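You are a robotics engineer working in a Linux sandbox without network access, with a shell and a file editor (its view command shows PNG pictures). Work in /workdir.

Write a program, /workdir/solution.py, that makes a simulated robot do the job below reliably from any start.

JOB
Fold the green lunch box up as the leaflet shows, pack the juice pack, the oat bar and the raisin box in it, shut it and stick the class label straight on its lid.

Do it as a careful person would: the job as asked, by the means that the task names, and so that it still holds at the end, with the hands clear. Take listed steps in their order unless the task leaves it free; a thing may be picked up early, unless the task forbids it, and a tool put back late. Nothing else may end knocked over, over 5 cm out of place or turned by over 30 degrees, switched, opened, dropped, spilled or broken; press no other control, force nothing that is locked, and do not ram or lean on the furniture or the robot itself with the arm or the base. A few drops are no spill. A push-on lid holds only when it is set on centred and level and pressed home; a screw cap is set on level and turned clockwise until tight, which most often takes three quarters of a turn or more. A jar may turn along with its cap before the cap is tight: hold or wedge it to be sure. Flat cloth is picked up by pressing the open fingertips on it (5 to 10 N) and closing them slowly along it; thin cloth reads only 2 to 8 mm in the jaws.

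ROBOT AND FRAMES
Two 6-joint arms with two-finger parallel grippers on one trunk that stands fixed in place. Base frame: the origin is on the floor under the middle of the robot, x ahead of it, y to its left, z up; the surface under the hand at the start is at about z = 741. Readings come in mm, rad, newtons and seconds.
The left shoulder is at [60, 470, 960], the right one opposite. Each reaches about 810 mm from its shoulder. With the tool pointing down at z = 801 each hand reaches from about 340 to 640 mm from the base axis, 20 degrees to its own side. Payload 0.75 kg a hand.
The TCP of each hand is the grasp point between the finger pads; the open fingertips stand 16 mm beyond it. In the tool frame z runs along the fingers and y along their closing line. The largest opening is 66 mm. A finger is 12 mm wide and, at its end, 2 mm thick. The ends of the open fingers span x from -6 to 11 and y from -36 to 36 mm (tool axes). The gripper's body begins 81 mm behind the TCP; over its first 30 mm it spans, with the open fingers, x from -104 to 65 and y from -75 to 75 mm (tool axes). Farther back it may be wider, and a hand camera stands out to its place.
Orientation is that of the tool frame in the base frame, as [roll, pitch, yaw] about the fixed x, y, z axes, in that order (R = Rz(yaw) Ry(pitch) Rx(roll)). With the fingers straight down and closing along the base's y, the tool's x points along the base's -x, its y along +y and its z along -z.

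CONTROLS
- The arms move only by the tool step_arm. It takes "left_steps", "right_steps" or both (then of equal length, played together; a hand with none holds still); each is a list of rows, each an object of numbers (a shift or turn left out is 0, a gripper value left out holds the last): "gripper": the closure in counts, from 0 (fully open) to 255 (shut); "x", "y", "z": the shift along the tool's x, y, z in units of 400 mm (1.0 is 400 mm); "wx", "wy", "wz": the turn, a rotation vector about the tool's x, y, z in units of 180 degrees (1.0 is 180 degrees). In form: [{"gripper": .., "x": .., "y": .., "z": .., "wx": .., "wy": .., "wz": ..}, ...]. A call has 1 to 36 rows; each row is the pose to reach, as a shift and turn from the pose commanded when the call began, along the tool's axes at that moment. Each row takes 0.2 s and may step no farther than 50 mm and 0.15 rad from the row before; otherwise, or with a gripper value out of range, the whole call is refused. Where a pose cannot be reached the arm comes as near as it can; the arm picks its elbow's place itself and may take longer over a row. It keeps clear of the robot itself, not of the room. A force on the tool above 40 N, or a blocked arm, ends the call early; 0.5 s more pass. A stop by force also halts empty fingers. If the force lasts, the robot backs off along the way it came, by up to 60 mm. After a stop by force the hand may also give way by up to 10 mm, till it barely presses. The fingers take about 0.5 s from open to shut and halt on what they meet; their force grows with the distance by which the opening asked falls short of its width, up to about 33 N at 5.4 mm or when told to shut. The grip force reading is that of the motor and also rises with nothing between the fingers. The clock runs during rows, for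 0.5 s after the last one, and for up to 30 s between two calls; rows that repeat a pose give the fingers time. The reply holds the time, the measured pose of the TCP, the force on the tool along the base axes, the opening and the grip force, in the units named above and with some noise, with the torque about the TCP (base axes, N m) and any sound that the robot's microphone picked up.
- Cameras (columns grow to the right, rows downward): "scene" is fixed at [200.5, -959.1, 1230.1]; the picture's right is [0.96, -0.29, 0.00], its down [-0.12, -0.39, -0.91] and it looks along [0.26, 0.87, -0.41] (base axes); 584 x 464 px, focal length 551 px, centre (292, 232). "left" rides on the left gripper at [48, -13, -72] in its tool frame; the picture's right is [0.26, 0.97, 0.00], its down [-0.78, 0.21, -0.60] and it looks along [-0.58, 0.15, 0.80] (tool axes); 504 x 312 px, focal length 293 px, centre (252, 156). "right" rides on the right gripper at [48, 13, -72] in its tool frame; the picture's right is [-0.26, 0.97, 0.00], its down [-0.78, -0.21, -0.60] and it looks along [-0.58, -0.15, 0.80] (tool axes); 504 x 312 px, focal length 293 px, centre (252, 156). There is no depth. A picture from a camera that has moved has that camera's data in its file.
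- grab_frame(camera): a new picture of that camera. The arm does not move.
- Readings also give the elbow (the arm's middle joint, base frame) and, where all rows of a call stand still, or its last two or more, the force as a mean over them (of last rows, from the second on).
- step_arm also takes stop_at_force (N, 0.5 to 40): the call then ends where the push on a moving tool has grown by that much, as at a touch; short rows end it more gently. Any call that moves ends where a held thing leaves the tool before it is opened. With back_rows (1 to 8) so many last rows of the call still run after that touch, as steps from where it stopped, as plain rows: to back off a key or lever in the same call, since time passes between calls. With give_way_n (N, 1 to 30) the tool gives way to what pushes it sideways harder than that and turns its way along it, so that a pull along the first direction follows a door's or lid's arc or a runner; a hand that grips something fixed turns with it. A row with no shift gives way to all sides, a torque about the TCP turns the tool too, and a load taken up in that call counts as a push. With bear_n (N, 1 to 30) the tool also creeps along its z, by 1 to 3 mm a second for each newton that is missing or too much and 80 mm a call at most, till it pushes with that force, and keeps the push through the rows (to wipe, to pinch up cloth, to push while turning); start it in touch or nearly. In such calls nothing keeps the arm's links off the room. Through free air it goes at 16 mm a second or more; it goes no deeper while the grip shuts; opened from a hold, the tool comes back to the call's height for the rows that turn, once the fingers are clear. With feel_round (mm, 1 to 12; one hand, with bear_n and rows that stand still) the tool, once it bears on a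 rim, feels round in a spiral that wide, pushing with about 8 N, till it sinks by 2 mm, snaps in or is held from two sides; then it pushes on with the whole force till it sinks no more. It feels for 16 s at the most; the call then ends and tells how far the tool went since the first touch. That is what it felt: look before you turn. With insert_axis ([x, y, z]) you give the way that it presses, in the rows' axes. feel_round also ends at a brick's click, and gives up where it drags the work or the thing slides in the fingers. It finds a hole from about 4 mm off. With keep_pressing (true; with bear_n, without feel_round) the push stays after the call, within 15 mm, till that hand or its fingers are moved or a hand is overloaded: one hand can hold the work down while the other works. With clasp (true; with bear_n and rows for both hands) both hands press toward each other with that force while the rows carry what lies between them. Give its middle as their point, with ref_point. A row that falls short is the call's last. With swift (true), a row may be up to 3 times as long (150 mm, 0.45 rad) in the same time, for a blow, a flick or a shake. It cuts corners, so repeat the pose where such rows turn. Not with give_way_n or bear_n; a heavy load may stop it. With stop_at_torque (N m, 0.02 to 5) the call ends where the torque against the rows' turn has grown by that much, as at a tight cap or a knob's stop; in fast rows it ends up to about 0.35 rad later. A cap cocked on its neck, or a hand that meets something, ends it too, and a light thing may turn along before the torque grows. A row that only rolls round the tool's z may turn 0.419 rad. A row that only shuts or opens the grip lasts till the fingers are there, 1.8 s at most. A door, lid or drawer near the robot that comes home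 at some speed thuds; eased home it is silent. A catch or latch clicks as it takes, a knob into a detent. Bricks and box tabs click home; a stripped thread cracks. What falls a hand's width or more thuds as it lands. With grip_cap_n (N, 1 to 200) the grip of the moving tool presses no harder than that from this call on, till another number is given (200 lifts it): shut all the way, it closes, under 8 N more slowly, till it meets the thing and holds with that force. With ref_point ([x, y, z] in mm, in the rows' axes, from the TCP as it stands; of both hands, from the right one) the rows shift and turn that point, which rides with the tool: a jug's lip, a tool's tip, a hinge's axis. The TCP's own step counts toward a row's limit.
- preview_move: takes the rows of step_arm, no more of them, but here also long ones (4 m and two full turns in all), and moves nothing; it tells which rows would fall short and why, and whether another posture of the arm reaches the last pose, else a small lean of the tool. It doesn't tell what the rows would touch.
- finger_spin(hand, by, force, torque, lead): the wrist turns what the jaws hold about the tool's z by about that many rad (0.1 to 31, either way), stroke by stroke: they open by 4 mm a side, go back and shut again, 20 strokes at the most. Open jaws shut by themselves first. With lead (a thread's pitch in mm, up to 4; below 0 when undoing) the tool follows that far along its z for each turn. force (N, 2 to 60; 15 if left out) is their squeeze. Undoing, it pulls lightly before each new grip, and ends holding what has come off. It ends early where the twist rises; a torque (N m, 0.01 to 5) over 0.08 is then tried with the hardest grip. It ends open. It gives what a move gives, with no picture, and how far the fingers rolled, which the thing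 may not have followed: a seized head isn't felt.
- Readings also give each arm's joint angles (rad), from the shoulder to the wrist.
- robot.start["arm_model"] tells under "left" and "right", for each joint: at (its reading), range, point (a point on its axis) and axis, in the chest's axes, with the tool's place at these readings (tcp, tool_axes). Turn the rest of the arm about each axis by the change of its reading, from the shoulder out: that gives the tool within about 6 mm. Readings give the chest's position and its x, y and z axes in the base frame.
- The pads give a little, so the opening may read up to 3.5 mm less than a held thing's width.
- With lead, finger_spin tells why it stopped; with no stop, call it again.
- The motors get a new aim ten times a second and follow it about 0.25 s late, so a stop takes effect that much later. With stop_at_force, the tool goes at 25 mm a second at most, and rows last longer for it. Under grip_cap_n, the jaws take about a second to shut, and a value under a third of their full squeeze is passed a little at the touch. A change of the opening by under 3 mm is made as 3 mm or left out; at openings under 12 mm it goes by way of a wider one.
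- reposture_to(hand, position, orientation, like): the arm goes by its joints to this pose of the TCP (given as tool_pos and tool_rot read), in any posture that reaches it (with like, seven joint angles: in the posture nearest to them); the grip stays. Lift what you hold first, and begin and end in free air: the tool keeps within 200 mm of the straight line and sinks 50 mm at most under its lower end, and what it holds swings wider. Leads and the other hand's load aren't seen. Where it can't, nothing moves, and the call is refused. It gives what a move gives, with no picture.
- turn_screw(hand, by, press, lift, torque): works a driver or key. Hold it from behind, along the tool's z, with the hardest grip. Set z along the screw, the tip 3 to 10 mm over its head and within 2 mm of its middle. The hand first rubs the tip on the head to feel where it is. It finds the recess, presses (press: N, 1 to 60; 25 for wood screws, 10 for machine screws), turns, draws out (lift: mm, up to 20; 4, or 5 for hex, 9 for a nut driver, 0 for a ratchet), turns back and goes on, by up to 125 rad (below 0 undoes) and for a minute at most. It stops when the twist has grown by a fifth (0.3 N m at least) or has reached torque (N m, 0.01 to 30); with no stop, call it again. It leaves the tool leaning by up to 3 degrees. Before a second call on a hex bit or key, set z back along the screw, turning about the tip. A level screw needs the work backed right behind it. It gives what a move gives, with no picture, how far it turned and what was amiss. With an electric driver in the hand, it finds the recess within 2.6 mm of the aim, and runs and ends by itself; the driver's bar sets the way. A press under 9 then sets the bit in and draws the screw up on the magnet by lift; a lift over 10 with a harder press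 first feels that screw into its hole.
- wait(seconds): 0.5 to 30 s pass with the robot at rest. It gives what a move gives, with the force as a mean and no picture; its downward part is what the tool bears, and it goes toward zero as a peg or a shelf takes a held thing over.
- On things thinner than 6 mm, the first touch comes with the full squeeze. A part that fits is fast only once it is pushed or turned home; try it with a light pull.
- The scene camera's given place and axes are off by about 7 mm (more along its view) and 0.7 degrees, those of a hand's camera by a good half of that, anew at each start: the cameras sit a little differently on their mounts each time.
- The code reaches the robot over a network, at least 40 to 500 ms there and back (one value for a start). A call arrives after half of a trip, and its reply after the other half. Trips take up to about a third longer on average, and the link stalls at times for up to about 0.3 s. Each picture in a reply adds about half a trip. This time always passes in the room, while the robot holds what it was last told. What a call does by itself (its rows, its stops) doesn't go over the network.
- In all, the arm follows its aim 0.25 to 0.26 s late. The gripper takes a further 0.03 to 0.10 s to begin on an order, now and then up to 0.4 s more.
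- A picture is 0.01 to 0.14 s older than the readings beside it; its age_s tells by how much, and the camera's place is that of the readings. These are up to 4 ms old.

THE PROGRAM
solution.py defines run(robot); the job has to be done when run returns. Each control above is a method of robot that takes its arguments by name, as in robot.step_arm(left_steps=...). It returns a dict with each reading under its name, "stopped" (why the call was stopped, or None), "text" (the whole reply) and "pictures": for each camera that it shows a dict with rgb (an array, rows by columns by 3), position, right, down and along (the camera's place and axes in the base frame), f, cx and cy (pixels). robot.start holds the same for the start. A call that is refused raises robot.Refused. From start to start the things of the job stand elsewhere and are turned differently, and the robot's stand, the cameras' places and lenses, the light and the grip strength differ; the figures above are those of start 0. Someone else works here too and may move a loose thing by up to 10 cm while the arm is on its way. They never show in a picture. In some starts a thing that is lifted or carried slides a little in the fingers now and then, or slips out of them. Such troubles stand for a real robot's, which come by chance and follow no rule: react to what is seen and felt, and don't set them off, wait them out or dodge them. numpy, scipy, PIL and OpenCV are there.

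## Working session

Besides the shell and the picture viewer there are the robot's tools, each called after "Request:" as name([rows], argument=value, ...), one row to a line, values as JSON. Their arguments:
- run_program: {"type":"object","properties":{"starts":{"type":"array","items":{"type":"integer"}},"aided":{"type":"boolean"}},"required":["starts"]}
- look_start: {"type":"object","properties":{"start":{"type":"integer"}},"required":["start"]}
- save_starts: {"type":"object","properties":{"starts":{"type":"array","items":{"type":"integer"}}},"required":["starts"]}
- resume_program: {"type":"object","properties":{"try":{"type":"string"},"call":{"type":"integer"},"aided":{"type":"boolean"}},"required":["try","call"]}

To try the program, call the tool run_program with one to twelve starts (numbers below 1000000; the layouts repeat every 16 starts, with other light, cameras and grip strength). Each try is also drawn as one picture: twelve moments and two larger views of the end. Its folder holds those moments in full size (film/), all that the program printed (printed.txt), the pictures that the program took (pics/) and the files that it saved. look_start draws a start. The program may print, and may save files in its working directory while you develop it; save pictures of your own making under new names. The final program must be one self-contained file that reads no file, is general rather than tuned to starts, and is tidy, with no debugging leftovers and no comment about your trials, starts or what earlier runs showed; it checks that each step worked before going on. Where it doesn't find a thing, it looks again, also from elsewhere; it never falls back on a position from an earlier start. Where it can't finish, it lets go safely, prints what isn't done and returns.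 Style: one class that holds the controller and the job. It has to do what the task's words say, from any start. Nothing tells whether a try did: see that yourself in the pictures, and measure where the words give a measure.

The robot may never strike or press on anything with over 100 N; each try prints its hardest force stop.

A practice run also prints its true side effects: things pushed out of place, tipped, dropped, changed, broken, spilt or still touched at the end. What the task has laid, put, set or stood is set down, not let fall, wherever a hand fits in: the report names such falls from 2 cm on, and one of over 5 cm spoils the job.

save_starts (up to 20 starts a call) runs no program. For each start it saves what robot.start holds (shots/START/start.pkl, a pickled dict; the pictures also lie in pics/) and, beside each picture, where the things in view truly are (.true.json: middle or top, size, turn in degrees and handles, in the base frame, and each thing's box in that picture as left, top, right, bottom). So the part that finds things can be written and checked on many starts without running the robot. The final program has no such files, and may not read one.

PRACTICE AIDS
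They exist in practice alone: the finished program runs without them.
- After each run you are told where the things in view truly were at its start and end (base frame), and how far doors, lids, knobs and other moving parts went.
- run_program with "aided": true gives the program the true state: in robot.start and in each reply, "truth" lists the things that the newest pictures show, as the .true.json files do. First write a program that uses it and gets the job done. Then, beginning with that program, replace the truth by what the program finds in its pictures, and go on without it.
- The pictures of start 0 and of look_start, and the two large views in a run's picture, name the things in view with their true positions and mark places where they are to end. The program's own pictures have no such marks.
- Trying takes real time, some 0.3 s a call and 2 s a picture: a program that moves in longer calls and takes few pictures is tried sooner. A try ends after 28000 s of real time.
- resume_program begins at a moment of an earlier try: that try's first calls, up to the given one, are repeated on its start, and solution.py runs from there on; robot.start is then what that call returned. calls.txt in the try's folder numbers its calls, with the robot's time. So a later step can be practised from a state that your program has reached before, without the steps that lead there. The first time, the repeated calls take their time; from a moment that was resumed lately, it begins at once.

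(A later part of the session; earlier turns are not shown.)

View /tmp/m.png

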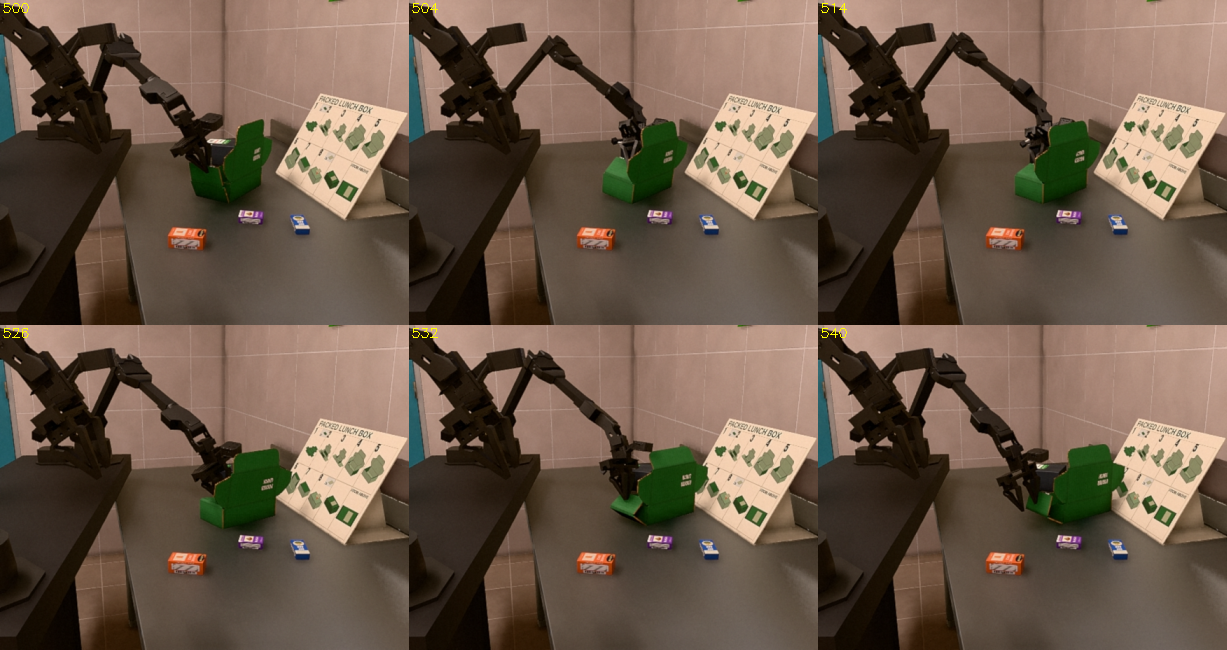

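```bash
cd /workdir/dev; cat > /tmp/b.py <<'E'
import sys; sys.path.insert(0,'/workdir/dev')
from core import *
R=Replay('132_start40'); j=R.at('s493'); st=j.rolling('right'); PP=j.panel_poses()
print({n:round(j.angle(n)) for n in j.panels})
for v in st.variants+[dict(pitch=30,flip=1),dict(pitch=30,flip=-1)]:
    L=st.plan(**v); o=[]
    for n,leg in L.items():
        B=[b for p,_ in leg for b in j.hand_bodies('left',p)]
        g={m:j.gap(B,apply(PP[m],j.panels[m].body.cloud)) for m in ('lid','flap','right wing')}; m=min(g,key=g.get); o.append('%s:%s %.0f'%(n,m[:2],g[m]))
    print(v,*o)
E
python3 /tmp/b.py; python3 ed.py hand_bodies gap; grep -n "self.gripper\b\|self.lens" src/00* src/10* src/20*| head; cd ../runs; for d in 11[58]_* 12[18]_* 132_*; do awk -v d=$d '/^DO/{if(l)print d,l,f,y; l=""; f=""; y=""} /^DO.* lock/{l=$5" "$7" "$8" "$9} l&&/^  >/{if(match($0,/ fl=-?[0-9]+/))f=f substr($0,RSTART,RLENGTH); if($9>4||$9<-4)y="turn"$9}' $d/out.txt; done | awk '{k=$2" "$3" "$4" "$5; n[k]++; if(NF>5)b[k]=b[k]" ["$1" "$6" "$NF"]"} END{for(k in n)print k,n[k],b[k]}'
```

```text
{'floor': 2, 'front': 89, 'back': 89, 'lid': -3, 'flap': 0, 'left front ear': 90, 'left back ear': 90, 'left outer': 90, 'left top': 81, 'left inner': 98, 'left wing': -9, 'right front ear': 83, 'right back ear': 79, 'right outer': 46, 'right top': -2, 'right inner': -2, 'right wing': 0}
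{'pitch': 22, 'flip': 1} enter:li 30 grip:li 30 lead:li 1 ease:li 30 swap:fl 15 push:fl 15 rock:li 12 squeeze:fl 12 regrip:fl 25 lean:fl 25 leave:fl 29
{'pitch': 22, 'flip': -1} enter:li 30 grip:li 30 lead:li 16 ease:li 30 swap:ri 28 push:ri 26 rock:li 26 squeeze:li 26 regrip:li 30 lean:li 30 leave:li 30
{'pitch': 26, 'flip': 1} enter:li 30 grip:li 30 lead:li 9 ease:li 30 swap:fl 24 push:fl 23 rock:fl 20 squeeze:fl 22 regrip:li 30 lean:li 30 leave:li 30
{'pitch': 26, 'flip': -1} enter:li 30 grip:li 30 lead:li 20 ease:li 30 swap:li 30 push:li 30 rock:li 30 squeeze:li 30 regrip:li 30 lean:li 30 leave:li 30
{'pitch': 30, 'flip': 1} enter:li 30 grip:li 30 lead:li 15 ease:li 30 swap:li 30 push:li 30 rock:li 30 squeeze:li 30 regrip:li 30 lean:li 30 leave:li 30
{'pitch': 30, 'flip': -1} enter:li 30 grip:li 30 lead:li 23 ease:li 30 swap:li 30 push:li 30 rock:li 30 squeeze:li 30 regrip:li 30 lean:li 30 leave:li 30
    def hand_bodies(self, hand, tool):
        return [(body, tool) for body in [self.lens[hand]] + self.gripper]

    @staticmethod
    def gap(bodies, points, enough=30.0):
        """The least distance, up to enough, from the points to the bodies; below zero inside them."""
        for body, pose in bodies:
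            local = (points - pose[:3, 3]) @ pose[:3, :3]
            near = local[((local > body.corners.min(0) - abs(enough)) & (local < body.corners.max(0) + abs(enough))).all(1)]
            if len(near):
                enough = min(enough, (near @ body.planes[:, :3].T + body.planes[:, 3]).max(1).min())
        return enough

src/20_world.py:6:        self.gripper = [solid(corners((-22, 28), (-75, 75), (-100, -68))),
src/20_world.py:10:        self.lens = {hand: solid(corners((33, 65), (y - 14, y + 14), (-92, -64))) for hand, y in zip(HANDS, (-13, 13))}
src/20_world.py:73:        return [(body, tool) for body in [self.lens[hand]] + self.gripper]
right l 22 1 1  [132_start40 fl=20 turn-25]
left r 26 -1 1 
right r 22 -1 19 
right r 22 1 1  [128_start31 turn-5 turn-5]
left r 22 -1 1 
right l 22 -1 10 
left l 22 1 12 
left r 22 1 17 
left l 22 -1 2 
```

```bash
cd /workdir/runs; cat > /tmp/c.py <<'E'
import glob,re
for d in sorted(glob.glob('11[58]_*')+glob.glob('12[18]_*')+glob.glob('132_*'),key=lambda d:int(d[9:])):
    try: T=open(d+'/out.txt').read()
    except: continue
    o=[]
    for blk in re.split(r'\n(?=DO )',T):
        if ' lock ' not in blk.split('\n')[0]: continue
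        h=blk.split('\n')[0].split(); s=h[4][0]; A={}; w=p=0; ev=[]
        for l in blk.split('\n')[1:]:
            if l.startswith('  >'):
                A.update(re.findall(r'(\w+)=(-?\d+)',l)); w,p=l.split()[3:5]
            if 'click' in l: ev.append('%dx %s %s %s/%s'%(l.count('click'),w.split('.')[0],p,A.get(s+'t'),A.get(s+'i')))
        o.append('%s %s: %s'%(s,h[-1].split('/')[0],','.join(ev)))
    print(d[9:],' | '.join(o))
E
python3 /tmp/c.py; cd ../dev; cat src/10_arm.py | sed -n '60,205p'
```

```text
1 r r381: 2x w19 p27 78/102 | l r374: 2x w8 p10 78/102
2 
2 l r312: 2x w14 p10 77/93 | r r326: 2x w20 p10 94/67
3 l r415: 2x w14 p26 79/101 | r r432: 2x w19 p10 94/68
4 r r420: 2x w16 p26 78/102 | l r435: 2x w8 p0 78/102
5 l r277: 2x w10 p23 75/106 | r r292: 2x w20 p10 94/68
7 l r590: 2x w19 p27 79/101 | r r418: 2x w18 p10 89/74
8 r r381: 2x w9 p22 78/103 | l r323: 2x w14 p10 74/106
8 
8 l r358: 2x w10 p23 77/104 | r r362: 2x w8 p0 78/102
9 r r462: 2x w18 p10 86/80
9 r r459: 2x w9 p22 78/102 | l r428: 2x w14 p0 76/103
10 l r316: 2x w9 p22 76/104 | r r333: 2x w19 p10 95/67
10 
10 l r313: 2x w10 p23 78/102 | r r331: 2x w19 p10 95/67
10 
11 
11 l r379: 2x w14 p26 77/103 | r r396: 2x w19 p10 93/69
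11 l r397: 2x w15 p26 78/102 | r r392: 2x w19 p10 95/66
11 r r440: 2x w9 p22 79/101 | l r422: 2x w19 p10 94/68
12 l r454: 2x w12 p25 76/105 | r r424: 2x w8 p21 79/102
13 l r276: 2x w15 p26 77/104 | r r291: 2x w20 p10 94/68
13 l r300: 2x w8 p21 79/101 | r r313: 2x w19 p10 94/67
14 l r409: 2x w12 p25 75/105 | r r425: 2x w19 p10 96/65
15 l r326: 2x w10 p23 78/102 | r r341: 2x w19 p10 94/68
18 r r445: 2x w9 p22 76/104 | l r414: 2x w19 p10 94/67
21 l r324: 2x w13 p25 76/104 | r r343: 
21 l r330:  | l r352: 
21 l r352:  | l r371: 
22 l r383: 2x w9 p22 78/102 | r r400: 2x w19 p10 92/70
23 l r433: 2x w11 p23 77/104 | r r388: 2x w14 p10 71/109
26 
26 r r433: 2x w9 p23 75/106 | l r407: 2x w19 p10 94/67
27 l r450: 2x w10 p23 78/102 | r r456: 2x w20 p10 94/67
30 r r436: 2x w18 p27 78/102 | l r420: 2x w18 p10 87/78
31 l r580: 2x w15 p26 79/102 | r r566: 2x w14 p0 78/101
34 l r297: 2x w15 p26 78/103 | r r314: 2x w19 p10 94/67
40 l r579: 2x w16 p26 79/101 | r r566:  | r r455: 
42 l r365: 2x w12 p25 79/101 | r r331: 2x w19 p10 95/67
44 r r428: 2x w10 p23 78/103 | l r428: 2x w26 p10 88/74
    def posture(self, hand):
        return self.read_joints(hand) + self.offsets(hand)

    def tool(self):
        """Where the working hand truly is."""
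        return self.forward(self.hand, self.posture(self.hand))

    def width(self):
        return self.reply[self.hand + '_gripper_width']

    def reposture(self, hand, q):
        pose = self.forward(hand, q)
        self.call('reposture_to', hand=hand, position=pose[:3, 3].tolist(), like=np.insert(q * JOINT_SIGN[hand], 2, 0).tolist(),
                  orientation=Rotation.from_matrix(pose[:3, :3]).as_euler('xyz').tolist())
        self.command[hand], self.aim[hand] = pose, self.read_joints(hand)
        self.adrift.discard(hand)

    def drive(self, hand, qs, openings, **options):
        """Runs a hand through postures (as read), one a row, aiming ahead by the joints' lag."""
        poses = []
        for q in qs:
            self.friction[hand] = np.clip(self.friction[hand] + (q - self.aim[hand]) / 0.001, -1, 1)
            self.aim[hand] = q
            poses.append(self.forward(hand, q + self.lag(q, self.friction[hand])))
        poses, openings = self.rows([(self.command[hand], self.opening[hand])] + list(zip(poses, openings)),
                                    *(1 + 2 * options.get('swift', False)) * vec(49, 8.4))
        openings = self.in_steps(self.opening[hand], openings)
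        for first in range(0, len(poses), 36):
            base, rows = self.command[hand], []
            for pose, opening in zip(poses[first:first + 36], openings[first:]):
                values = np.r_[apply(inv(base), pose[:3, 3]) / 400, turn_between(base, pose) / 180,
                               np.clip(255 * (1 - opening / OPEN), 0, 255)]
                rows.append(dict(zip(('x', 'y', 'z', 'wx', 'wy', 'wz', 'gripper'), values.tolist())))
            self.call('step_arm', **{hand + '_steps': rows}, **options)
            self.command[hand], self.opening[hand] = pose, opening
            if self.reply['stopped']:
                self.command[hand], self.aim[hand] = self.read_pose(hand), self.read_joints(hand)
                self.push = 0.0
                self.adrift.add(hand)
                raise (Slipped if 'left the tool' in self.reply['stopped'] else Setback)(self.reply['stopped'])
            self.mind_shortfall(hand, [base] + poses[first:])

    def mind_shortfall(self, hand, poses):
        """A row that is out of reach ends its call, and the command stays where the arm has got to."""
        short = re.search(r'row (\d+):.*short by ([\d.]+) mm', self.reply['text'])
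        if short:
            before, wanted = poses[int(short[1]) - 1:][:2]
            self.command[hand] = blend(wanted, before, min(float(short[2]) / max(norm((wanted - before)[:3, 3]), 0.1), 1))
            self.adrift.add(hand)
            if norm((poses[-1] - self.command[hand])[:3, 3]) > 12:
                self.aim[hand], self.push = self.read_joints(hand), 0.0
                raise Setback('the arm fell short')

    @staticmethod
    def rows(waypoints, stride=32.0, swing=6.0):
        """Cuts the way between (pose, opening) waypoints into rows; the first waypoint is left out."""
        poses, openings = [], []
        for (a, wide_a), (b, wide_b) in zip(waypoints, waypoints[1:]):
            n = int(np.ceil(max(norm(b[:3, 3] - a[:3, 3]) / stride, norm(turn_between(a, b)) / swing,
                                abs(wide_b - wide_a) / min(stride, 22), 0.01)))
            for share in np.arange(1, n + 1) / n:
                poses.append(blend(a, b, share))
                openings.append(wide_a + share * (wide_b - wide_a))
        return poses, openings

    def move(self, waypoints, stride=32.0, swing=6.0, dwell=0, push=0.0, **options):
        """Moves the working hand through (true pose, opening) waypoints; by the last it presses down with push (N)."""
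        hand = self.hand
        q = self.aim[hand] + self.offsets(hand)
        q -= self.push * self.give(q)
        poses, openings = self.rows([(self.forward(hand, q), self.opening[hand])] + list(waypoints), stride, swing)
        qs = self.inverse(hand, poses + poses[-1:] * dwell, np.sign(q[4]))
        if self.joint_room(np.vstack([q, qs])) < -0.1:
            raise Setback('the hand cannot follow the way')
        qs += [force * self.give(q) for q, force in zip(qs, np.linspace(push and self.push, push, len(qs) + 1)[1:])]
        self.push = push
        self.drive(hand, qs - self.offsets(hand), openings + openings[-1:] * dwell, **options)

    def insist(self, waypoints, **how):
        """A move in which card may slide out from between the fingers."""
        for waypoint in waypoints:
            for _ in range(6):
                with contextlib.suppress(Slipped):
                    self.move([waypoint], **how)
                    break

    def settle(self, waypoint, tolerance=1.0):
        """Takes out what is left of the servo error at a waypoint in free air."""
        for _ in range(4):
            if np.abs(apply(self.tool(), TIP) - apply(waypoint[0], TIP)).max() < tolerance:
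                return
            self.aim[self.hand] = self.read_joints(self.hand)
            self.move([waypoint])

    def give(self, q):
        """How far the joints yield to one newton on the fingertips from below."""
        links = self.links(self.hand, q)
        tip = apply(links[-1], TIP)
        return SOFTNESS * [np.cross(tip - link[:3, 3], -Z) @ link[:3, axis] for link, axis in zip(links, JOINT_AXES)]

    @staticmethod
    def in_steps(present, openings):
        """The gripper makes no change under 3 mm, so it is led to its last opening in larger ones."""
        result = [openings[-1]]
        for opening in openings[-2::-1]:
            change = opening - result[0]
            result.insert(0, result[0] if abs(change) < 1.7 else result[0] + np.sign(change) * max(abs(change), 3.3))
        for i, opening in enumerate(result):
            if abs(opening - present) >= 3 or opening in (0, OPEN):
                break
            result[i] = present
        return result

    def bear_down(self, waypoints, most, **how):
        """A move against springy card, with as much push (N) as it takes to keep the fingertips at their height."""
        for waypoint in waypoints:
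            push = self.push
            self.insist([waypoint], push=push, **how)
            wanted = np.clip(push + self.held_up(waypoint) / self.softness(), 0, most)
            if abs(self.held_up(waypoint)) > 2.5 and wanted != push:
                self.insist([waypoint], push=wanted)

    def press(self, waypoint, push, felt=31):
        """Presses down at a waypoint by degrees, up to a push (N) or till the arm feels so much force."""
        while self.push < push and norm(self.reply[self.hand + '_contact_force']) < felt and self.hand not in self.adrift:
            self.move([waypoint], push=min(self.push + 5, push))

    def wait(self, seconds):
        self.call('wait', seconds=seconds)

    def softness(self):
        """How far (mm) the fingertips yield to one newton from below."""
        q = self.posture(self.hand)
        return apply(self.tool() - self.forward(self.hand, q + self.give(q)), TIP)[2]

    def held_up(self, waypoint):
        """How far the fingertips stand above a waypoint."""
        return apply(self.tool() - waypoint[0], TIP)[2]

    def call(self, control, **arguments):
        try:
            self.reply = getattr(self.robot, control)(**arguments)
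        except self.robot.Refused as refusal:
            raise Setback(str(refusal)) from None
        self.clicks += sum(line.count('click') for line in self.reply['text'].splitlines() if line.startswith('heard'))
```

```bash
cd /workdir/runs; sed -n '358,366p' 132_start21/calls.txt | cut -c1-160; grep -n "click" 132_start40/calls.txt | head -3; ls 132_start21; awk '/^DO.* fold flap/{p=1} p' 132_start4/out.txt | cut -c1-170 | head -40
```

```text
358 745.1 s step_arm
359 745.2 s grab_frame
360 753.2 s step_arm
361 753.3 s grab_frame
362 761.3 s step_arm
363 761.4 s grab_frame
364 769.4 s step_arm
365 769.5 s grab_frame
366 777.5 s step_arm
calls.txt
film
film.png
log.pkl
out.txt
pics
printed.txt
solution.py
DO 717 t1504 fold flap r 100 0 1 @401 -312 -146 r376/-171
obs93 730 srr ok 216/234 mv 13 -2 fl:52 | d[-4.  -0.5  3. ] 1.1 t0 lw=83 rt=78 ri=101
  = 732 t1532 w66.0 p0 box -4 -1 1 0 ba=90 lid=2 fl=52
obs94 735 sr ok 107/113 mv 3 0  | d[-5.4 -3.   3. ] 1.1 t0 lid=2 rt=78 ri=101
DO 732 t1538 shut lid r 0 0 1 @409 -326 -148 r377/-170
  > 739 t1543 w56.1 p0 box -5 -3 1 0 lid=5 fl=67
  > 741 t1546 w56.4 p0 box -5 -3 1 0 lid=8 fl=87
  > 743 t1548 w50.8 p0 box -5 -3 1 0 lid=11 fl=105
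  > 745 t1549 w42.1 p0 box -6 -4 1 0 fl=110
obs95 749 sr ok 85/96 mv 5 -0 lid:15 fl:110 | d[-4.3  0.8  3. ] 1.1 t0 ba=91 lid=11 rt=78 ri=101
  > 751 t1554 w41.6 p5 box -5 -2 1 0 lid=19 fl=113
obs96 753 sr ok 89/96 mv 4 0 lid:23 fl:111 | d[-5.6  2.1  3. ] 1.0 t0 ba=91 lid=19 lw=83 ri=101
  > 755 t1556 w42.1 p5 box -5 -1 1 0 lid=28 rw=84
obs97 757 sr ok 82/91 mv 3 0 lid:31 fl:110 | d[-5.   2.3  3. ] 0.7 t0 ba=91 lid=28 lw=84 ri=101
  > 759 t1560 w42.3 p5 box -5 2 1 0 lid=41 fl=108 lw=87 rw=88
obs98 761 sr ok 78/83 mv 2 -0 lid:44 fl:109 | d[-4.6  3.8  3. ] 0.9 t0 ba=91 lid=41 lw=87 ri=101 rw=88
  ! 762 stopped in row 4 (right hand): the held thing left the tool
  > 763 t1563 w37.5 p0 box -4 2 1 0 lid=52 fl=112
  > 765 t1564 w37.7 p5 box -4 2 1 0 fl=110
obs99 767 sr ok 91/94 mv 1 0 lid:55 fl:110 | d[-5.2  2.8  3. ] 0.7 t0 ba=91 lid=52 lw=88 ri=101 rw=88
  > 769 t1567 w37.5 p5 box -7 4 1 0 lid=56 fl=107
  > 771 t1568 w38.0 p10 box -6 4 1 0 lid=58 fl=105
  > 773 t1570 w39.1 p10 box -5 5 1 0 fr=91 lid=60
  > 775 t1572 w40.7 p10 box -5 5 1 0 lid=68 fl=87
  > 777 t1574 w39.6 p10 box -5 5 1 0 lid=74 fl=67
  > 779 t1576 w39.6 p10 box -5 5 1 0 lid=79
  > 781 t1577 w39.3 p10 box -5 5 1 0 lid=85 fl=60
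  > 783 t1579 w41.4 p14 box -5 5 1 0 fl=53
  > 786 t1590 w42.1 p0 box -5 5 1 0 lid=55
obs100 791 srr ok 238/259 mv 3 1 lid:57 fl:54 rw:90 | d[-4.3  1.7  3. ] -0.1 t0 fr=91 ba=91 lid=55 lw=88 rt=78 ri=101 rw=88
  = 793 t1594 w65.8 p0 box -4 2 0 0
Setback in shutting the lid: there is no room to fold the flap
obs101 797 sr ok 167/175 mv 1 -0  | d[-5.5  2.2  3.1] 0.2 t0 fr=91 ba=91 lid=55 fl=53 lw=88 rt=78 ri=101 rw=88
Setback in shutting the lid: there is no room to fold the flap
obs102 802 sr ok 147/151 mv 0 -0  | d[-5.7  1.7  3.1] 0.6 t0 fr=91 ba=91 lid=55 fl=53 lw=88 rt=78 ri=101 rw=88
Setback in shutting the lid: there is no room to fold the flap
obs103 806 sr ok 143/147 mv 1 -0  | d[-5.5  1.1  3. ] 0.8 t0 fr=91 ba=91 lid=55 fl=53 rt=78 ri=101
Setback in shutting the lid: there is no room to fold the flap
obs104 810 sr ok 139/142 mv 0 -0  | d[-5.5  0.9  3. ] 0.9 t0 lid=55 fl=53 rt=78
Not done: shutting the lid
```

```bash
cd /workdir/dev; cat src/80_shut.py src/95_job.py
```

```text
    # ---- Shutting ----

    def turning_wing(self, side, leans):
        """Like an ear, a wing is turned with the box pressed on the table. The more the hand leans, the later it meets the flap."""
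        x, name = SIDES[side], f'{side} wing'

        def plan(peak, lean, flip):
            footing = self.footing()
            ways = self.there_and_back(
                lambda angle, lid, heel: footing @ turn(-x * Y, heel, vec(100 * x, 0, 130)) @ inv(footing) @ self.pose_of(name, {name: angle, 'lid': lid}),
                [(self.angle(name), self.angle('lid'), 0), (self.angle(name) + 15, 0, 3), (peak, 0, 4)], [(self.spring_back(peak), 0, 0)])
            return self.grip_legs(name, (np.interp(lean, (0, 35), (130, 137)) * x, np.interp(lean, (30, 90), (196, 182))), 90 - x * lean, flip, *ways, depth=20)

        variants = [dict(peak=np.interp(variant['lean'], (0, 30, 45, 60, 90), (105, 132, 141, 146, 150)), **variant)
                    for variant in choices(lean=leans, flip=(1, -1))]
        return self.bending(name, plan, variants, [name, 'flap', 'lid'], push=12, early=True)

    def curling_flap(self):
        """Bends the flap forward and the lid back, also a lid that would not shut and has taken a set."""
        lid, flap = self.angle('lid'), self.angle('flap')
        back = max(lid - 48, -10)

        def plan(peak, lean, flip):
            ways = self.there_and_back(lambda lid, angle: self.pose_of('flap', {'lid': lid, 'flap': angle}),
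                                       [(lid, min(flap, 90 - lid)), (back, peak)], [(max(lid - 22, 0), self.spring_back(peak))])
            edge = (0.7 * lean, 271.3) if abs(lean) < 45 else (77 * np.sign(lean), 265)
            return self.grip_legs('flap', edge, 90 - lean, flip, *ways, depth=24)

        return self.bending('flap', plan, choices(peak=(90 - back,), lean=(0, 30, -30, 60, -60), flip=(1, -1)), push=6, early=True)

    def tucking(self):
        """One fingertip pushes the flap down; then the jaws straddle its crease and lead the lid down till the flap is inside.

        The flap is bent no more than it must be, as only its spring against the front wall keeps the lid shut.
        The box slides while the wings wedge in, so the hand follows it by sight.
        """
        keys = ((18, -36, 41), (26, -36, 41), (34, -36, 41), (44, -36, 41), (54, -36, 37), (61, -36, 37),
                (68, -36, 37), (73, -55, 41), (77, -85, 41), (83, -95, 41), (90, -102, 41))

        def plan(**place):
            def at(lid, *waypoint):
                return self.across('flap', base=self.pose_of('lid', {'lid': lid}), **place)(*waypoint)

            def pushing(lid, angle, lean, opening):
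                return at(lid, polar(34, angle) + polar(CARD / 2, angle - 90), lean, opening, INNER)

            return dict(enter=[at(10, vec(height, 10), -20, 56, INNER) for height in (80, 35)],
                        push=[pushing(*key) for key in ((10, max(self.angle('flap'), 60), -20, 56), (12, 88, -25, 56), (15, 108, -34, 50))],
                        lead=[at(lid, vec(-32, -CARD / 2), lean, opening, OUTER) for lid, lean, opening in keys],
                        leave=[at(90, vec(-32, -70), -90, 41, OUTER)])

        def act(legs, **place):
            self.move(legs['enter'], stride=15)
            self.insist(legs['push'], stride=5, dwell=1)
            for i, (lid, _, _) in enumerate(keys):
                self.bear_down(legs['lead'][i:i + 1], 10, stride=5, dwell=1)
                if lid < 60:
                    self.track({'lid': lid - 8, 'flap': 115}, 6)
                    legs = plan(**place)
            self.insist(legs['lead'][-1:], push=14)
            self.wait(SETTING_TIME)
            self.insist(legs['leave'], stride=10)
            self.expect(SHUT, 2)
            if min(map(self.angle, SHUT)) > 75:
                self.state = self.bent(SHUT)
                self.done.add('lid')

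        return Stroke('shut the lid', plan, act, choices(along=(0,), pitch=(0, 20, -20), flip=(1, -1)), self.carried_by('lid'))

    def lid_strokes(self):
        """The strokes that can come next in shutting the box."""
        wings = [self.turning_wing(side, leans) for leans, enough in (((60, 48), 76), ((15, 30, 0), 40))
                 for side in SIDES if self.angle(f'{side} wing') < enough]
        return wings or [self.curling_flap() if self.angle('flap') < 38 or self.angle('lid') > 16 else self.tucking()]

    # ---- The job ----

    def let_go(self):
        """Opens the fingers where they are and draws them back."""
        tool, opening = self.tool(), min(self.width() + 20, OPEN)
        if self.load and self.load.name in FOOD:
            self.things[self.load.name] = SimpleNamespace(body=self.load.body, pose=shift(self.under(tool) + 15 * Z))
        self.load = None
        for up, back, grip in ((0, 0, GENTLE_GRIP), (10, 30, FULL_GRIP), (30, 70, FULL_GRIP)):
            with contextlib.suppress(Setback):
                self.move([(shift(up * Z) @ tool @ shift(-back * Z), opening)], stride=15, dwell=6, grip_cap_n=grip)

    def steps(self):
        """The parts of the job: what each is, a test whether it is done, and what takes it further."""
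        yield 'finding the things', lambda: self.table is not None, self.survey
        yield 'folding the box', lambda: self.done >= set(SIDES), self.fold
        for name in FOOD:
            yield f'packing the {name}', partial(self.packed.__contains__, name), partial(self.pack, name)
        yield 'shutting the lid', lambda: 'lid' in self.done, lambda: self.perform(*self.lid_strokes())
        yield 'sticking the label on', lambda: 'label' in self.done, self.label
        yield 'pressing the label down', lambda: 'pressing' in self.done, lambda: self.perform(self.smoothing())

    def run(self):
        while self.open_steps() and not self.is_stuck():
            what, advance = self.open_steps()[0]
            try:
                advance()
            except Setback as setback:
                print(f'Setback in {what}: {setback}')
                self.setbacks += 1
                with contextlib.suppress(Setback):
                    self.recover(setback)
        with contextlib.suppress(Setback):
            self.park(self.hand)
        for what, _ in self.open_steps():
            print('Not done:', what)

    def fold(self):
        if 'room' not in self.done and norm((self.middle - SHOULDER[self.nearest_hand(self.middle)])[:2]) > 500:
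            self.make_room()
        self.perform(*self.tray_strokes())

    def open_steps(self):
        return [(what, advance) for what, is_done, advance in self.steps() if not is_done()]

    def is_stuck(self):
        return self.setbacks > 15 or any(count > 8 for name, count in self.tries.items() if not name.endswith(('box', 'table')))
```

```bash
cd /workdir/runs; cat > /tmp/d.py <<'E'
import glob,re,sys
for d in sorted(sum([glob.glob(p) for p in sys.argv[1:]],[])):
    try: T=open(d+'/out.txt').read()
    except: continue
    for blk in re.split(r'\n(?=DO )',T):
        if ' shut ' not in blk.split('\n')[0]: continue
        h=blk.split('\n')[0].split(); A={'lid':0,'fl':0}; ev=[]
        for l in blk.split('\n')[1:]:
            if l.startswith('  >'):
                A.update(re.findall(r'(\w+)=(-?\d+)',l)); w=l.split()[3]
                if 15<int(A['lid'])<80: ev.append('%s/%s:%s'%(A['lid'],A['fl'],w[1:3]))
        print(d[:3],d[9:],*h[5:9],h[-1],*list(dict.fromkeys(ev)),'end',A['lid'],A['fl'])
E
python3 /tmp/d.py '12[189]_*' '13*'
```

```text
121 11 r 0 0 1 r408/-176 20/113:41 28/113:41 32/113:41 42/115:41 55/120:36 59/117:36 67/116:36 69/103:40 75/101:40 end 90 89
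121 13 r 0 0 1 r291/66 23/111:41 31/111:41 41/111:41 52/118:36 52/115:36 60/115:36 66/115:35 66/113:36 71/103:41 74/103:41 end 91 89
121 18 r 0 0 1 r453/-140 17/111:40 24/113:39 35/113:40 46/115:37 56/114:37 65/114:37 69/104:41 73/102:40 end 88 91
121 23 r 0 0 1 r353/-159 16/108:41 18/108:41 27/114:41 36/114:41 50/120:37 58/120:37 65/118:38 69/104:40 74/102:41 end 89 90
121 8 l 0 0 -1 r338/10 17/114:41 25/114:41 25/116:41 37/116:41 48/122:36 56/122:36 64/122:36 67/104:41 71/104:40 end 90 90
128 1 l 0 0 -1 r446/-56 19/127:39 30/127:39 34/129:40 44/135:36 48/135:36 58/137:36 62/127:41 59/127:44 61/125:44 74/122:46 75/121:46 55/85:40 48/81:40 end 48 81
128 10 l 0 0 1 r344/59 22/113:39 30/113:39 40/113:39 49/117:28 51/115:35 59/115:35 66/115:35 69/104:40 73/104:40 79/99:40 end 89 90
128 11 r 0 0 1 r398/-178 20/113:39 22/115:40 30/115:39 41/115:40 53/117:37 57/113:36 57/112:37 66/112:36 68/104:41 73/102:41 end 90 90
128 26 r 0 0 -1 r379/-11 23/114:39 35/114:40 45/119:35 48/117:36 56/117:36 64/115:36 67/104:40 72/102:40 77/100:40 end 87 94
128 27 r 0 20 1 r466/-93 23/119:41 32/119:41 36/121:41 45/128:38 42/130:37 48/130:37 56/130:37 63/123:39 63/110:43 72/102:45 end 87 92
128 30 r 0 20 -1 r408/-68 22/118:40 33/118:40 44/126:36 52/126:36 63/126:36 67/110:42 71/103:41 end 90 89
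128 31 r 0 0 -1 r479/-54 18/118:41 24/118:41 34/118:41 44/128:36 45/128:36 50/128:35 62/127:36 67/113:40 70/103:40 end 89 91
129 1 l 0 0 -1 r441/-54 48/81:56 48/85:56 50/88:56 50/99:50 54/97:38 54/94:41 60/97:37 66/89:37 72/89:37 75/80:41 78/80:41 56/59:41 end 56 59
130 1 l 0 0 -1 r446/-56 19/116:39 29/114:40 41/114:40 53/116:37 56/113:37 60/109:38 67/109:38 70/103:41 75/101:41 end 90 90
132 22 l 0 0 -1 r402/-9 19/114:41 29/114:41 43/110:41 54/117:35 52/115:35 58/110:35 61/105:35 68/105:35 70/103:40 74/102:40 end 90 89
132 34 r 0 0 1 r311/123 23/111:42 31/111:42 42/111:42 52/118:36 57/115:35 59/113:36 67/111:35 71/103:41 75/101:40 end 91 89
132 4 r 0 0 1 r377/-170 19/113:41 28/113:42 41/108:42 52/112:37 52/110:37 56/107:37 58/105:38 60/105:39 68/87:40 74/67:39 79/67:39 55/53:42 end 55 53
132 42 r 0 0 -1 r384/-12 17/108:39 27/108:40 40/105:39 52/108:36 59/108:35 67/104:35 74/102:41 end 89 91
132 44 r 0 0 -1 r425/-24 18/112:41 27/112:42 30/112:41 41/110:41 50/117:35 50/113:37 58/113:37 58/111:37 66/111:37 68/104:41 74/101:41 end 89 91
132 5 l 0 0 1 r272/79 24/116:40 32/116:40 42/114:40 52/121:35 52/119:35 54/119:35 60/115:36 68/115:36 71/103:41 75/101:40 end 91 88
```

```bash
cd /workdir/dev; cat > /tmp/e.py <<'E'
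import sys; sys.path.insert(0,'/workdir/dev')
from core import *
j=Replay('132_start4').j; I=[j.panels[n].index for n in('lid','flap')]
for d in sorted(sum([glob.glob('/workdir/runs/'+p) for p in sys.argv[1:]],[])):
    O=pickle.load(open(d+'/log.pkl','rb'))['obs']
    L=['%.0f/%.0f(%.0f/%.0f)%s'%(*o['after'][I],o['truth']['lid']['now'],o['truth']['tuck flap']['now'],'' if o['ok'] else 'FAIL') for o in O if o['k'].get('scales')==(8,5,2.5,1) and o['state'][I[1]]>100]
    if L: print(d[-7:],*L)
E
python3 /tmp/e.py '13*'
```

```text
_start1 13/113(12/116) 21/114(19/116) 30/113(29/114) 42/113(41/113) 54/114(53/114)
start22 12/114(10/114) 21/114(19/114) 32/113(29/113) 45/110(43/110) 53/114(52/115)
start34 16/111(14/111) 24/111(23/111) 32/111(31/110) 43/111(42/110) 53/117(52/118)
_start4 15/110(11/112) 23/111(19/113) 31/110(28/111) 44/109(41/108) 55/110(52/110)
start42 12/107(9/108) 21/109(17/109) 29/108(27/108) 43/105(41/105) 54/106(52/108)
start44 13/112(10/112) 21/112(18/112) 33/110(30/110) 43/110(41/110) 54/110(51/112)
_start5 15/115(13/116) 25/114(24/114) 33/114(32/114) 43/111(42/114) 56/111(54/115)
```

```bash
cd /workdir/dev; cat > _e.py <<'E'
from ed import *
rep("""lean=(0, 30, -30, 60, -60), flip=(1, -1)), push=6, early=True)""","""lean=(0, 30, -30, 60, -60), flip=(1, -1)),
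                            self.carried_by('lid'), push=6, early=True)""")
rep("""        The box slides while the wings wedge in, so the hand follows it by sight.
        \"\"\"
        keys = ((18, -36, 41), (26, -36, 41), (34, -36, 41), (44, -36, 41), (54, -36, 37), (61, -36, 37),
                (68, -36, 37), (73, -55, 41), (77, -85, 41), (83, -95, 41), (90, -102, 41))

        def plan(**place):""","""        The box slides while the wings wedge in, so the hand follows it by sight, and the jaws narrow by what the flap lacks.
        \"\"\"
        keys = [(lid, -36) for lid in (18, 26, 34, 44, 54, 61, 68)] + [(73, -55), (77, -85), (83, -95), (90, -102)]

        def plan(narrow=37, **place):""")
rep("""lean, opening, OUTER) for lid, lean, opening in keys],""","""lean, narrow if 50 < lid < 70 else 41, OUTER) for lid, lean in keys],""")
rep("""            for i, (lid, _, _) in enumerate(keys):""","""            for i, (lid, _) in enumerate(keys):""")
rep("""                    self.track({'lid': lid - 8, 'flap': 115}, 6)
                    legs = plan(**place)""","""                    self.track({'lid': lid - 5, 'flap': 114 if lid < 50 else 122}, 6)
                    legs = plan(np.clip(self.opening[self.hand] + (self.angle('flap') - 122) / 1.6, 27, 41), **place)""")
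rep("""        return Stroke(f'lock the {side} wall', plan, act, choices(pitch=(22, 26), flip=(x, -x)), names + ['front'],""",
"""        return Stroke(f'lock the {side} wall', plan, act, choices(pitch=(22, 26), flip=(-x,)) + [dict(pitch=27, flip=x)], names + ['front'],""")
rep("""            if self.clicks >= clicks + 2 or self.clicks > clicks and self.angle(names[0]) > 84:""","""            if self.clicks >= clicks + 2 or self.angle(names[0]) > 84 and self.angle(names[1]) > 68:""")
rep("""        return self.prepare(camera, self.robot.grab_frame(camera=camera)['pictures'][camera])""","""        reply = self.robot.grab_frame(camera=camera)
        self.listen(reply)
        return self.prepare(camera, reply['pictures'][camera])""")
rep("""        self.clicks += sum(line.count('click') for line in self.reply['text'].splitlines() if line.startswith('heard'))""","""        self.listen(self.reply)

    def listen(self, reply):
        self.clicks += sum(line.count('click') for line in reply['text'].splitlines() if line.startswith('heard'))""")
E
python3 _e.py; sed -i "s/            if name!='grab_frame':/            if name!='grab_frame' or 'heard' in L['text']:/" harness.py; cat build.py; python3 build.py 132_start4 end <<'E'
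def test(j):
    j.watch=('shut','fold'); print(j.robot.grab_frame(camera='scene')['text'][:300]); j.run()
E
```

```text
# usage: build.py [try mark] < test.py
import sys,glob,pickle,base64,zlib
src=''.join(open(f).read() for f in sorted(glob.glob('/workdir/dev/src/*.py')))
ck=''
if len(sys.argv)>2:
    d=min(glob.glob(f'/workdir/runs/{sys.argv[1]}*'),key=len); b=pickle.load(open(d+'/log.pkl','rb'))['ck'][sys.argv[2]]
    ck=base64.b85encode(zlib.compress(b)).decode(); print('resume',d.split('/')[-1],pickle.loads(b)['n'])
t=sys.stdin.read(); open('/workdir/dev/last_test.py','w').write(t)
s=src+'\nCKPT=%r\n'%ck+open('/workdir/dev/harness.py').read()+t
compile(s,'s','exec'); open('/workdir/solution.py','w').write(s)
resume 132_start4 812
```

Request:
resume_program(try="132_start4", call=812, aided=true)

```text
start 4: the program ran to its end; ended at 1748 s after 25 calls; force stops 0; side effects: none; picture: runs/133_start4/film.png
truly, at the start (base frame, mm): green lunch box middle [355.0, -97.0, 744.0], turned -100.0 degrees; juice pack middle [627.0, -315.0, 758.0], turned 110.0 degrees; green lunch box inside top [359.0, -98.0, 746.0], turned -100.0 degrees; oat bar middle [361.0, -508.0, 751.0], turned -81.0 degrees; raisin box middle [355.0, -367.0, 752.0], turned -63.0 degrees; class label middle [623.0, 246.0, 818.0], turned -86.0 degrees; green lunch box left outer wall middle [377.0, 29.0, 744.0], turned to -0.0 degrees (shut 90.0, open 0.0); green lunch box left wall top middle [382.0, 60.0, 744.0], turned to 0.0 degrees (shut 90.0, open 0.0); green lunch box left front ear middle [295.0, 33.0, 744.0], turned to -0.0 degrees (shut 90.0, open 0.0); green lunch box left inner wall middle [387.0, 92.0, 744.0], turned to 0.0 degrees (shut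 90.0, open 0.0); green lunch box right inner wall middle [323.0, -286.0, 744.0], turned to 0.0 degrees (shut 90.0, open 0.0); green lunch box right wall top middle [329.0, -255.0, 744.0], turned to 0.0 degrees (shut 90.0, open 0.0); green lunch box left back ear middle [456.0, 6.0, 744.0], turned to 0.0 degrees (shut 90.0, open 0.0); green lunch box right outer wall middle [334.0, -223.0, 744.0], turned to -0.0 degrees (shut 90.0, open 0.0); green lunch box front wall middle [274.0, -83.0, 744.0], turned to -0.0 degrees (shut 90.0, open 0.0); green lunch box right back ear middle [416.0, -228.0, 744.0], turned to 0.0 degrees (shut 90.0, open 0.0)
truly, at the end (base frame, mm): green lunch box middle [408.0, -316.0, 744.0], turned -147.0 degrees; juice pack middle [361.0, -348.0, 761.0], turned 26.0 degrees; class label middle [623.0, 246.0, 818.0], turned -86.0 degrees; green lunch box right lid wing middle [333.0, -361.0, 814.0], turned to 88.0 degrees (shut 90.0, open 0.0); green lunch box right back ear middle [344.0, -392.0, 771.0], turned to 89.5 degrees (shut 90.0, open 0.0); green lunch box lid middle [413.0, -323.0, 832.0], turned to 54.7 degrees (shut 90.0, open 0.0); green lunch box right inner wall middle [331.0, -365.0, 775.0], turned to 101.0 degrees (shut 90.0, open 0.0); green lunch box tuck flap middle [376.0, -267.0, 852.0], turned to 52.8 degrees (shut 90.0, open 0.0); green lunch box back wall middle [437.0, -361.0, 773.0], turned to 91.3 degrees (shut 90.0, open 0.0); green lunch box front wall middle [379.0, -271.0, 773.0], turned to 91.0 degrees (shut 90.0, open 0.0); green lunch box left lid wing middle [480.0, -265.0, 814.0], turned to 88.0 degrees (shut 90.0, open 0.0); green lunch box left wall top middle [488.0, -264.0, 803.0], turned to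 81.7 degrees (shut 90.0, open 0.0); green lunch box left inner wall middle [485.0, -266.0, 775.0], turned to 97.6 degrees (shut 90.0, open 0.0); green lunch box left back ear middle [504.0, -289.0, 771.0], turned to 89.5 degrees (shut 90.0, open 0.0); green lunch box left outer wall middle [491.0, -262.0, 774.0], turned to 89.6 degrees (shut 90.0, open 0.0); green lunch box left front ear middle [472.0, -239.0, 772.0], turned to 89.5 degrees (shut 90.0, open 0.0)
truly, parts that move: green lunch box left outer wall turns from 90 (shut) to 0 (open) degrees: -0 at the start, -0.2 to 91.5 on the way, 89.6 at the end; green lunch box left wall top turns from 90 (shut) to 0 (open) degrees: 0 at the start, -0.1 to 94.8 on the way, 81.7 at the end; green lunch box left front ear turns from 90 (shut) to 0 (open) degrees: -0 at the start, -17.4 to 142.7 on the way, 89.5 at the end; green lunch box left inner wall turns from 90 (shut) to 0 (open) degrees: 0 at the start, -0.3 to 104.1 on the way, 97.6 at the end; green lunch box right inner wall turns from 90 (shut) to 0 (open) degrees: 0 at the start, 0 to 119.6 on the way, 101 at the end; green lunch box right wall top turns from 90 (shut) to 0 (open) degrees: 0 at the start, 0 to 79.6 on the way, 78.1 at the end; green lunch box left back ear turns from 90 (shut) to 0 (open) degrees: 0 at the start, -1.5 to 127.4 on the way, 89.5 at the end; green lunch box right outer wall turns from 90 (shut) to 0 (open) degrees: -0 at the start, -0 to 90.7 on the way, 89.6 at the end
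```

```bash
cd /workdir/runs; cut -c1-150 133*/out.txt | head -70
```

```text
taken
Setback in shutting the lid: there is no room to fold the flap
obs0 820 srr ok 193/208 mv 1 1  | d[-4.2  0.7  3.1] 0.0 t0 fr=91 rt=78 ri=101
Setback in shutting the lid: there is no room to fold the flap
obs1 825 sr ok 175/182 mv 1 -0  | d[-5.2  1.   3.1] 0.4 t0 fr=91 lid=55 fl=53 rt=78 ri=101 rw=88
Setback in shutting the lid: there is no room to fold the flap
obs2 830 sr ok 147/151 mv 0 -0  | d[-5.3  0.5  3.1] 0.7 t0 fr=91 lid=55 fl=53 rt=78 ri=101
Setback in shutting the lid: there is no room to fold the flap
obs3 835 sr ok 113/116 mv 1 -0  | d[-5.6 -0.6  3. ] 0.8 t0 lid=55 rt=78
Not done: shutting the lid
Not done: sticking the label on
Not done: pressing the label down
== MARK end 837 t 1747.7 cpu 40
```

```bash
cd /workdir/dev; cat >> core.py <<'E'
def chart(j,st,hand='left'):
    R=np.arange(260,661,50); A=np.arange(-180,180,10); PP=j.panel_poses()
    for v in st.variants:
        M=np.full((len(R),len(A)),-1.)
        poses,_=j.course(st.plan(**v)); B=[b for p in poses for b in j.hand_bodies(hand,p)]
        g={n:j.gap(B,apply(PP[n],j.panels[n].body.cloud)) for n in j.panels if n not in st.moving}; g['table']=min(apply(p,b.corners)[:,2].min() for b,p in B)-j.state[TABLE]
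        bad={n:round(x) for n,x in g.items() if x<1}
        mv=np.array([[j.footing(j.placed((60+r,SHOULDER[hand][1],a))) for a in A] for r in R])@inv(j.footing())
        for b in(1,-1): M=np.maximum(M,j.joint_room(j.inverse(hand,mv[:,:,None]@np.array(poses),b)))
        print(*[np.round(x) if not isinstance(x,str) else x for x in v.values()],bad or '',*['r%d:%d[%d..%d]'%(r,(m>.05).sum(),A[m>.05].min(),A[m>.05].max()) for r,m in zip(R,M) if m.max()>.05])
E
cat > /tmp/b.py <<'E'
import sys; sys.path.insert(0,'/workdir/dev')
from core import *
R=Replay('132_start4'); j=R.at('end'); st=j.curling_flap(); chart(j,st,'right'); why(j,st)
E
python3 /tmp/b.py; python3 ed.py moving_along room_for
```

```text
81.0 0 1  r260:16[-180..170] r310:14[-180..0] r360:16[-180..0] r410:14[-170..-10] r460:15[-160..-10] r510:14[-160..-20] r560:13[-150..-30] r610:12[-140..-30] r660:11[-140..-40]
81.0 0 -1  r260:16[-180..170] r310:14[-180..0] r360:16[-180..0] r410:14[-170..-10] r460:15[-170..-20] r510:14[-160..-20] r560:13[-150..-30] r610:12[-150..-40] r660:11[-140..-40]
81.0 30 1  r260:15[-180..170] r310:15[-180..170] r360:15[-180..170] r410:15[-180..170] r460:15[-180..170] r510:13[-180..-50] r560:14[-180..-50] r610:12[-170..-60] r660:10[-160..-70]
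81.0 30 -1  r260:15[-180..170] r310:14[-180..170] r360:16[-180..170] r410:15[-180..170] r460:15[-180..170] r510:13[-180..-50] r560:13[-180..-60] r610:12[-170..-60] r660:10[-160..-70]
81.0 -30 1  r260:15[-160..30] r310:14[-150..30] r360:16[-150..30] r410:15[-150..20] r460:15[-140..10] r510:13[-130..0] r560:13[-120..0] r610:12[-120..-10] r660:10[-110..-20]
81.0 -30 -1  r260:15[-160..30] r310:15[-150..30] r360:15[-150..30] r410:15[-150..20] r460:15[-140..10] r510:13[-130..0] r560:14[-130..0] r610:12[-120..-10] r660:10[-110..-20]
81.0 60 1  r260:14[-180..170] r310:13[-180..170] r360:14[-180..170] r410:14[-180..170] r460:14[-180..170] r510:13[-180..170] r560:12[-180..170] r610:12[-180..170] r660:10[-180..170]
81.0 60 -1  r260:13[-120..170] r310:14[-180..170] r360:14[-180..170] r410:14[-180..170] r460:14[-180..170] r510:13[-180..170] r560:12[-180..170] r610:12[-180..170] r660:10[-180..170]
81.0 -60 1  r260:13[-120..60] r310:14[-120..60] r360:14[-110..50] r410:14[-110..50] r460:14[-110..40] r510:13[-100..30] r560:12[-90..30] r610:12[-90..20] r660:10[-80..10]
81.0 -60 -1  r260:14[-120..60] r310:13[-120..50] r360:14[-110..50] r410:14[-110..50] r460:14[-110..40] r510:13[-100..30] r560:12[-90..30] r610:12[-90..20] r660:10[-80..10]
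81.0 0 1 left -1 room -0.30 j1 {'plate': -5} clear 18
81.0 0 1 right 1 room 0.19 j1 {'plate': -3} clear 18
81.0 0 1 right -1 room -0.18 j4 {'plate': -3} clear 18
81.0 0 -1 left 1 room -0.30 j1 {'plate': -8} clear 18
81.0 0 -1 right 1 room 0.20 j1 {'plate': -8} clear 17
81.0 0 -1 right -1 room -0.18 j4 {'plate': -8} clear 17
81.0 30 1 right 1 room 0.39 j1 {'plate': -30} clear 17
81.0 30 1 right -1 room 0.13 j4 {'plate': -30} clear 17
81.0 30 -1 right 1 room 0.39 j1 {'plate': -30} clear 17
81.0 30 -1 right -1 room 0.13 j4 {'plate': -30} clear 17
81.0 -30 -1 right 1 room -0.29 j4 {} clear -22
81.0 60 1 right 1 room 0.16 j2 {'plate': -30, 'ped': 1} clear 18
81.0 60 1 right -1 room 0.11 j4 {'plate': -30, 'ped': 1} clear 18
81.0 60 -1 right 1 room 0.14 j2 {'plate': -30, 'ped': -11} clear 18
81.0 60 -1 right -1 room 0.10 j4 {'plate': -30, 'ped': -11} clear 18
    def moving_along(self, stroke):
        """A stroke that takes the whole box along need keep clear of it only as the hand goes in."""
        panels = self.cloud(self.box_bodies())
        variants = [variant for variant in stroke.variants
                    if all(self.gap(self.hand_bodies('left', pose), panels) > 1 for pose, _ in stroke.plan(**variant)['enter'])]
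        return stroke._replace(variants=variants, moving=self.panels)

    def room_for(self, stroke, moves, distance):
        """The joint room that a stroke has after each move of the box; none where the box bars the way to what must be fetched for it."""
        room = np.max([room for room, _ in self.scope(stroke, moves, distance)], 0) if stroke.subject == 'box' else np.ones(len(moves))
        fetching = stroke.after and stroke.after.subject != 'box' and self.choose(stroke.after._replace(moving=self.panels))
        if fetching:
            _, hand, q, variant = fetching
            qs = self.inverse(hand, self.course(stroke.after.plan(**variant))[0], np.sign(q[4]))
            way = self.room_map(self.cloud([body for q in qs for body in self.arm_bodies(hand, q)]))
            room *= way(moves, thinned(self.cloud(self.box_bodies()), 18)) > 15
        return room.clip(0, 0.25)
```

```bash
cd /workdir/dev; cat > _e.py <<'E'
from ed import *
rep("""        spot = vec(0, 0, LID_TOP) if 'lid' in self.done else vec(0, 30 * (self.angle('back') < 40), CARD)
""","""        covered = self.angle('lid') > 30
        spot = vec(0, 0, LID_TOP) if covered else vec(0, 30 * (self.angle('back') < 40), CARD)
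""")
rep("""variants if 'lid' in self.done or not self.packed else []))""","""variants if covered or not self.packed else []))""")
E
python3 _e.py; python3 build.py 132_start4 end <<'E'
def test(j):
    j.watch=('shut','fold'); j.run()
E
```

```text
resume 132_start4 812
```

Request:
resume_program(try="132_start4", call=812, aided=true)

```text
start 4: the program ran to its end; ended at 1837 s after 66 calls; force stops 0; side effects: none; picture: runs/134_start4/film.png
truly, at the start (base frame, mm): green lunch box middle [355.0, -97.0, 744.0], turned -100.0 degrees; juice pack middle [627.0, -315.0, 758.0], turned 110.0 degrees; green lunch box inside top [359.0, -98.0, 746.0], turned -100.0 degrees; oat bar middle [361.0, -508.0, 751.0], turned -81.0 degrees; raisin box middle [355.0, -367.0, 752.0], turned -63.0 degrees; class label middle [623.0, 246.0, 818.0], turned -86.0 degrees; green lunch box left outer wall middle [377.0, 29.0, 744.0], turned to -0.0 degrees (shut 90.0, open 0.0); green lunch box left wall top middle [382.0, 60.0, 744.0], turned to 0.0 degrees (shut 90.0, open 0.0); green lunch box left front ear middle [295.0, 33.0, 744.0], turned to -0.0 degrees (shut 90.0, open 0.0); green lunch box left inner wall middle [387.0, 92.0, 744.0], turned to 0.0 degrees (shut 90.0, open 0.0); green lunch box right inner wall middle [323.0, -286.0, 744.0], turned to 0.0 degrees (shut 90.0, open 0.0); green lunch box right wall top middle [329.0, -255.0, 744.0], turned to 0.0 degrees (shut 90.0, open 0.0); green lunch box left back ear middle [456.0, 6.0, 744.0], turned to 0.0 degrees (shut 90.0, open 0.0); green lunch box right outer wall middle [334.0, -223.0, 744.0], turned to -0.0 degrees (shut 90.0, open 0.0); green lunch box front wall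 middle [274.0, -83.0, 744.0], turned to -0.0 degrees (shut 90.0, open 0.0); green lunch box right back ear middle [416.0, -228.0, 744.0], turned to 0.0 degrees (shut 90.0, open 0.0)
truly, at the end (base frame, mm): green lunch box middle [480.0, -366.0, 744.0], turned -140.0 degrees; juice pack middle [437.0, -404.0, 761.0], turned 33.0 degrees; raisin box middle [530.0, -338.0, 755.0], turned 41.0 degrees; class label middle [623.0, 246.0, 818.0], turned -86.0 degrees; green lunch box right lid wing middle [417.0, -429.0, 835.0], turned to 85.4 degrees (shut 90.0, open 0.0); green lunch box tuck flap middle [463.0, -345.0, 892.0], turned to 52.8 degrees (shut 90.0, open 0.0); green lunch box right outer wall middle [405.0, -429.0, 774.0], turned to 89.6 degrees (shut 90.0, open 0.0); green lunch box right inner wall middle [410.0, -425.0, 775.0], turned to 101.0 degrees (shut 90.0, open 0.0); green lunch box lid middle [497.0, -386.0, 846.0], turned to 33.2 degrees (shut 90.0, open 0.0); green lunch box front wall middle [446.0, -325.0, 773.0], turned to 90.6 degrees (shut 90.0, open 0.0); green lunch box back wall middle [515.0, -408.0, 773.0], turned to 89.6 degrees (shut 90.0, open 0.0); green lunch box left lid wing middle [554.0, -316.0, 835.0], turned to 85.7 degrees (shut 90.0, open 0.0); green lunch box left wall top middle [554.0, -305.0, 803.0], turned to 81.7 degrees (shut 90.0, open 0.0); green lunch box left inner wall middle [551.0, -308.0, 775.0], turned to 97.6 degrees (shut 90.0, open 0.0); green lunch box left outer wall middle [556.0, -303.0, 774.0], turned to 89.6 degrees (shut 90.0, open 0.0)
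truly, parts that move: green lunch box left outer wall turns from 90 (shut) to 0 (open) degrees: -0 at the start, -0 to 89.6 on the way, 89.6 at the end; green lunch box left wall top turns from 90 (shut) to 0 (open) degrees: 0 at the start, 0 to 81.7 on the way, 81.7 at the end; green lunch box left front ear turns from 90 (shut) to 0 (open) degrees: -0 at the start, -0 to -0 on the way, -0 at the end; green lunch box left inner wall turns from 90 (shut) to 0 (open) degrees: 0 at the start, 0 to 97.6 on the way, 97.6 at the end; green lunch box right inner wall turns from 90 (shut) to 0 (open) degrees: 0 at the start, 0 to 101 on the way, 101 at the end; green lunch box right wall top turns from 90 (shut) to 0 (open) degrees: 0 at the start, 0 to 78.1 on the way, 78.1 at the end; green lunch box left back ear turns from 90 (shut) to 0 (open) degrees: 0 at the start, 0 to 0 on the way, 0 at the end; green lunch box right outer wall turns from 90 (shut) to 0 (open) degrees: -0 at the start, -0 to 89.7 on the way, 89.6 at the end
```

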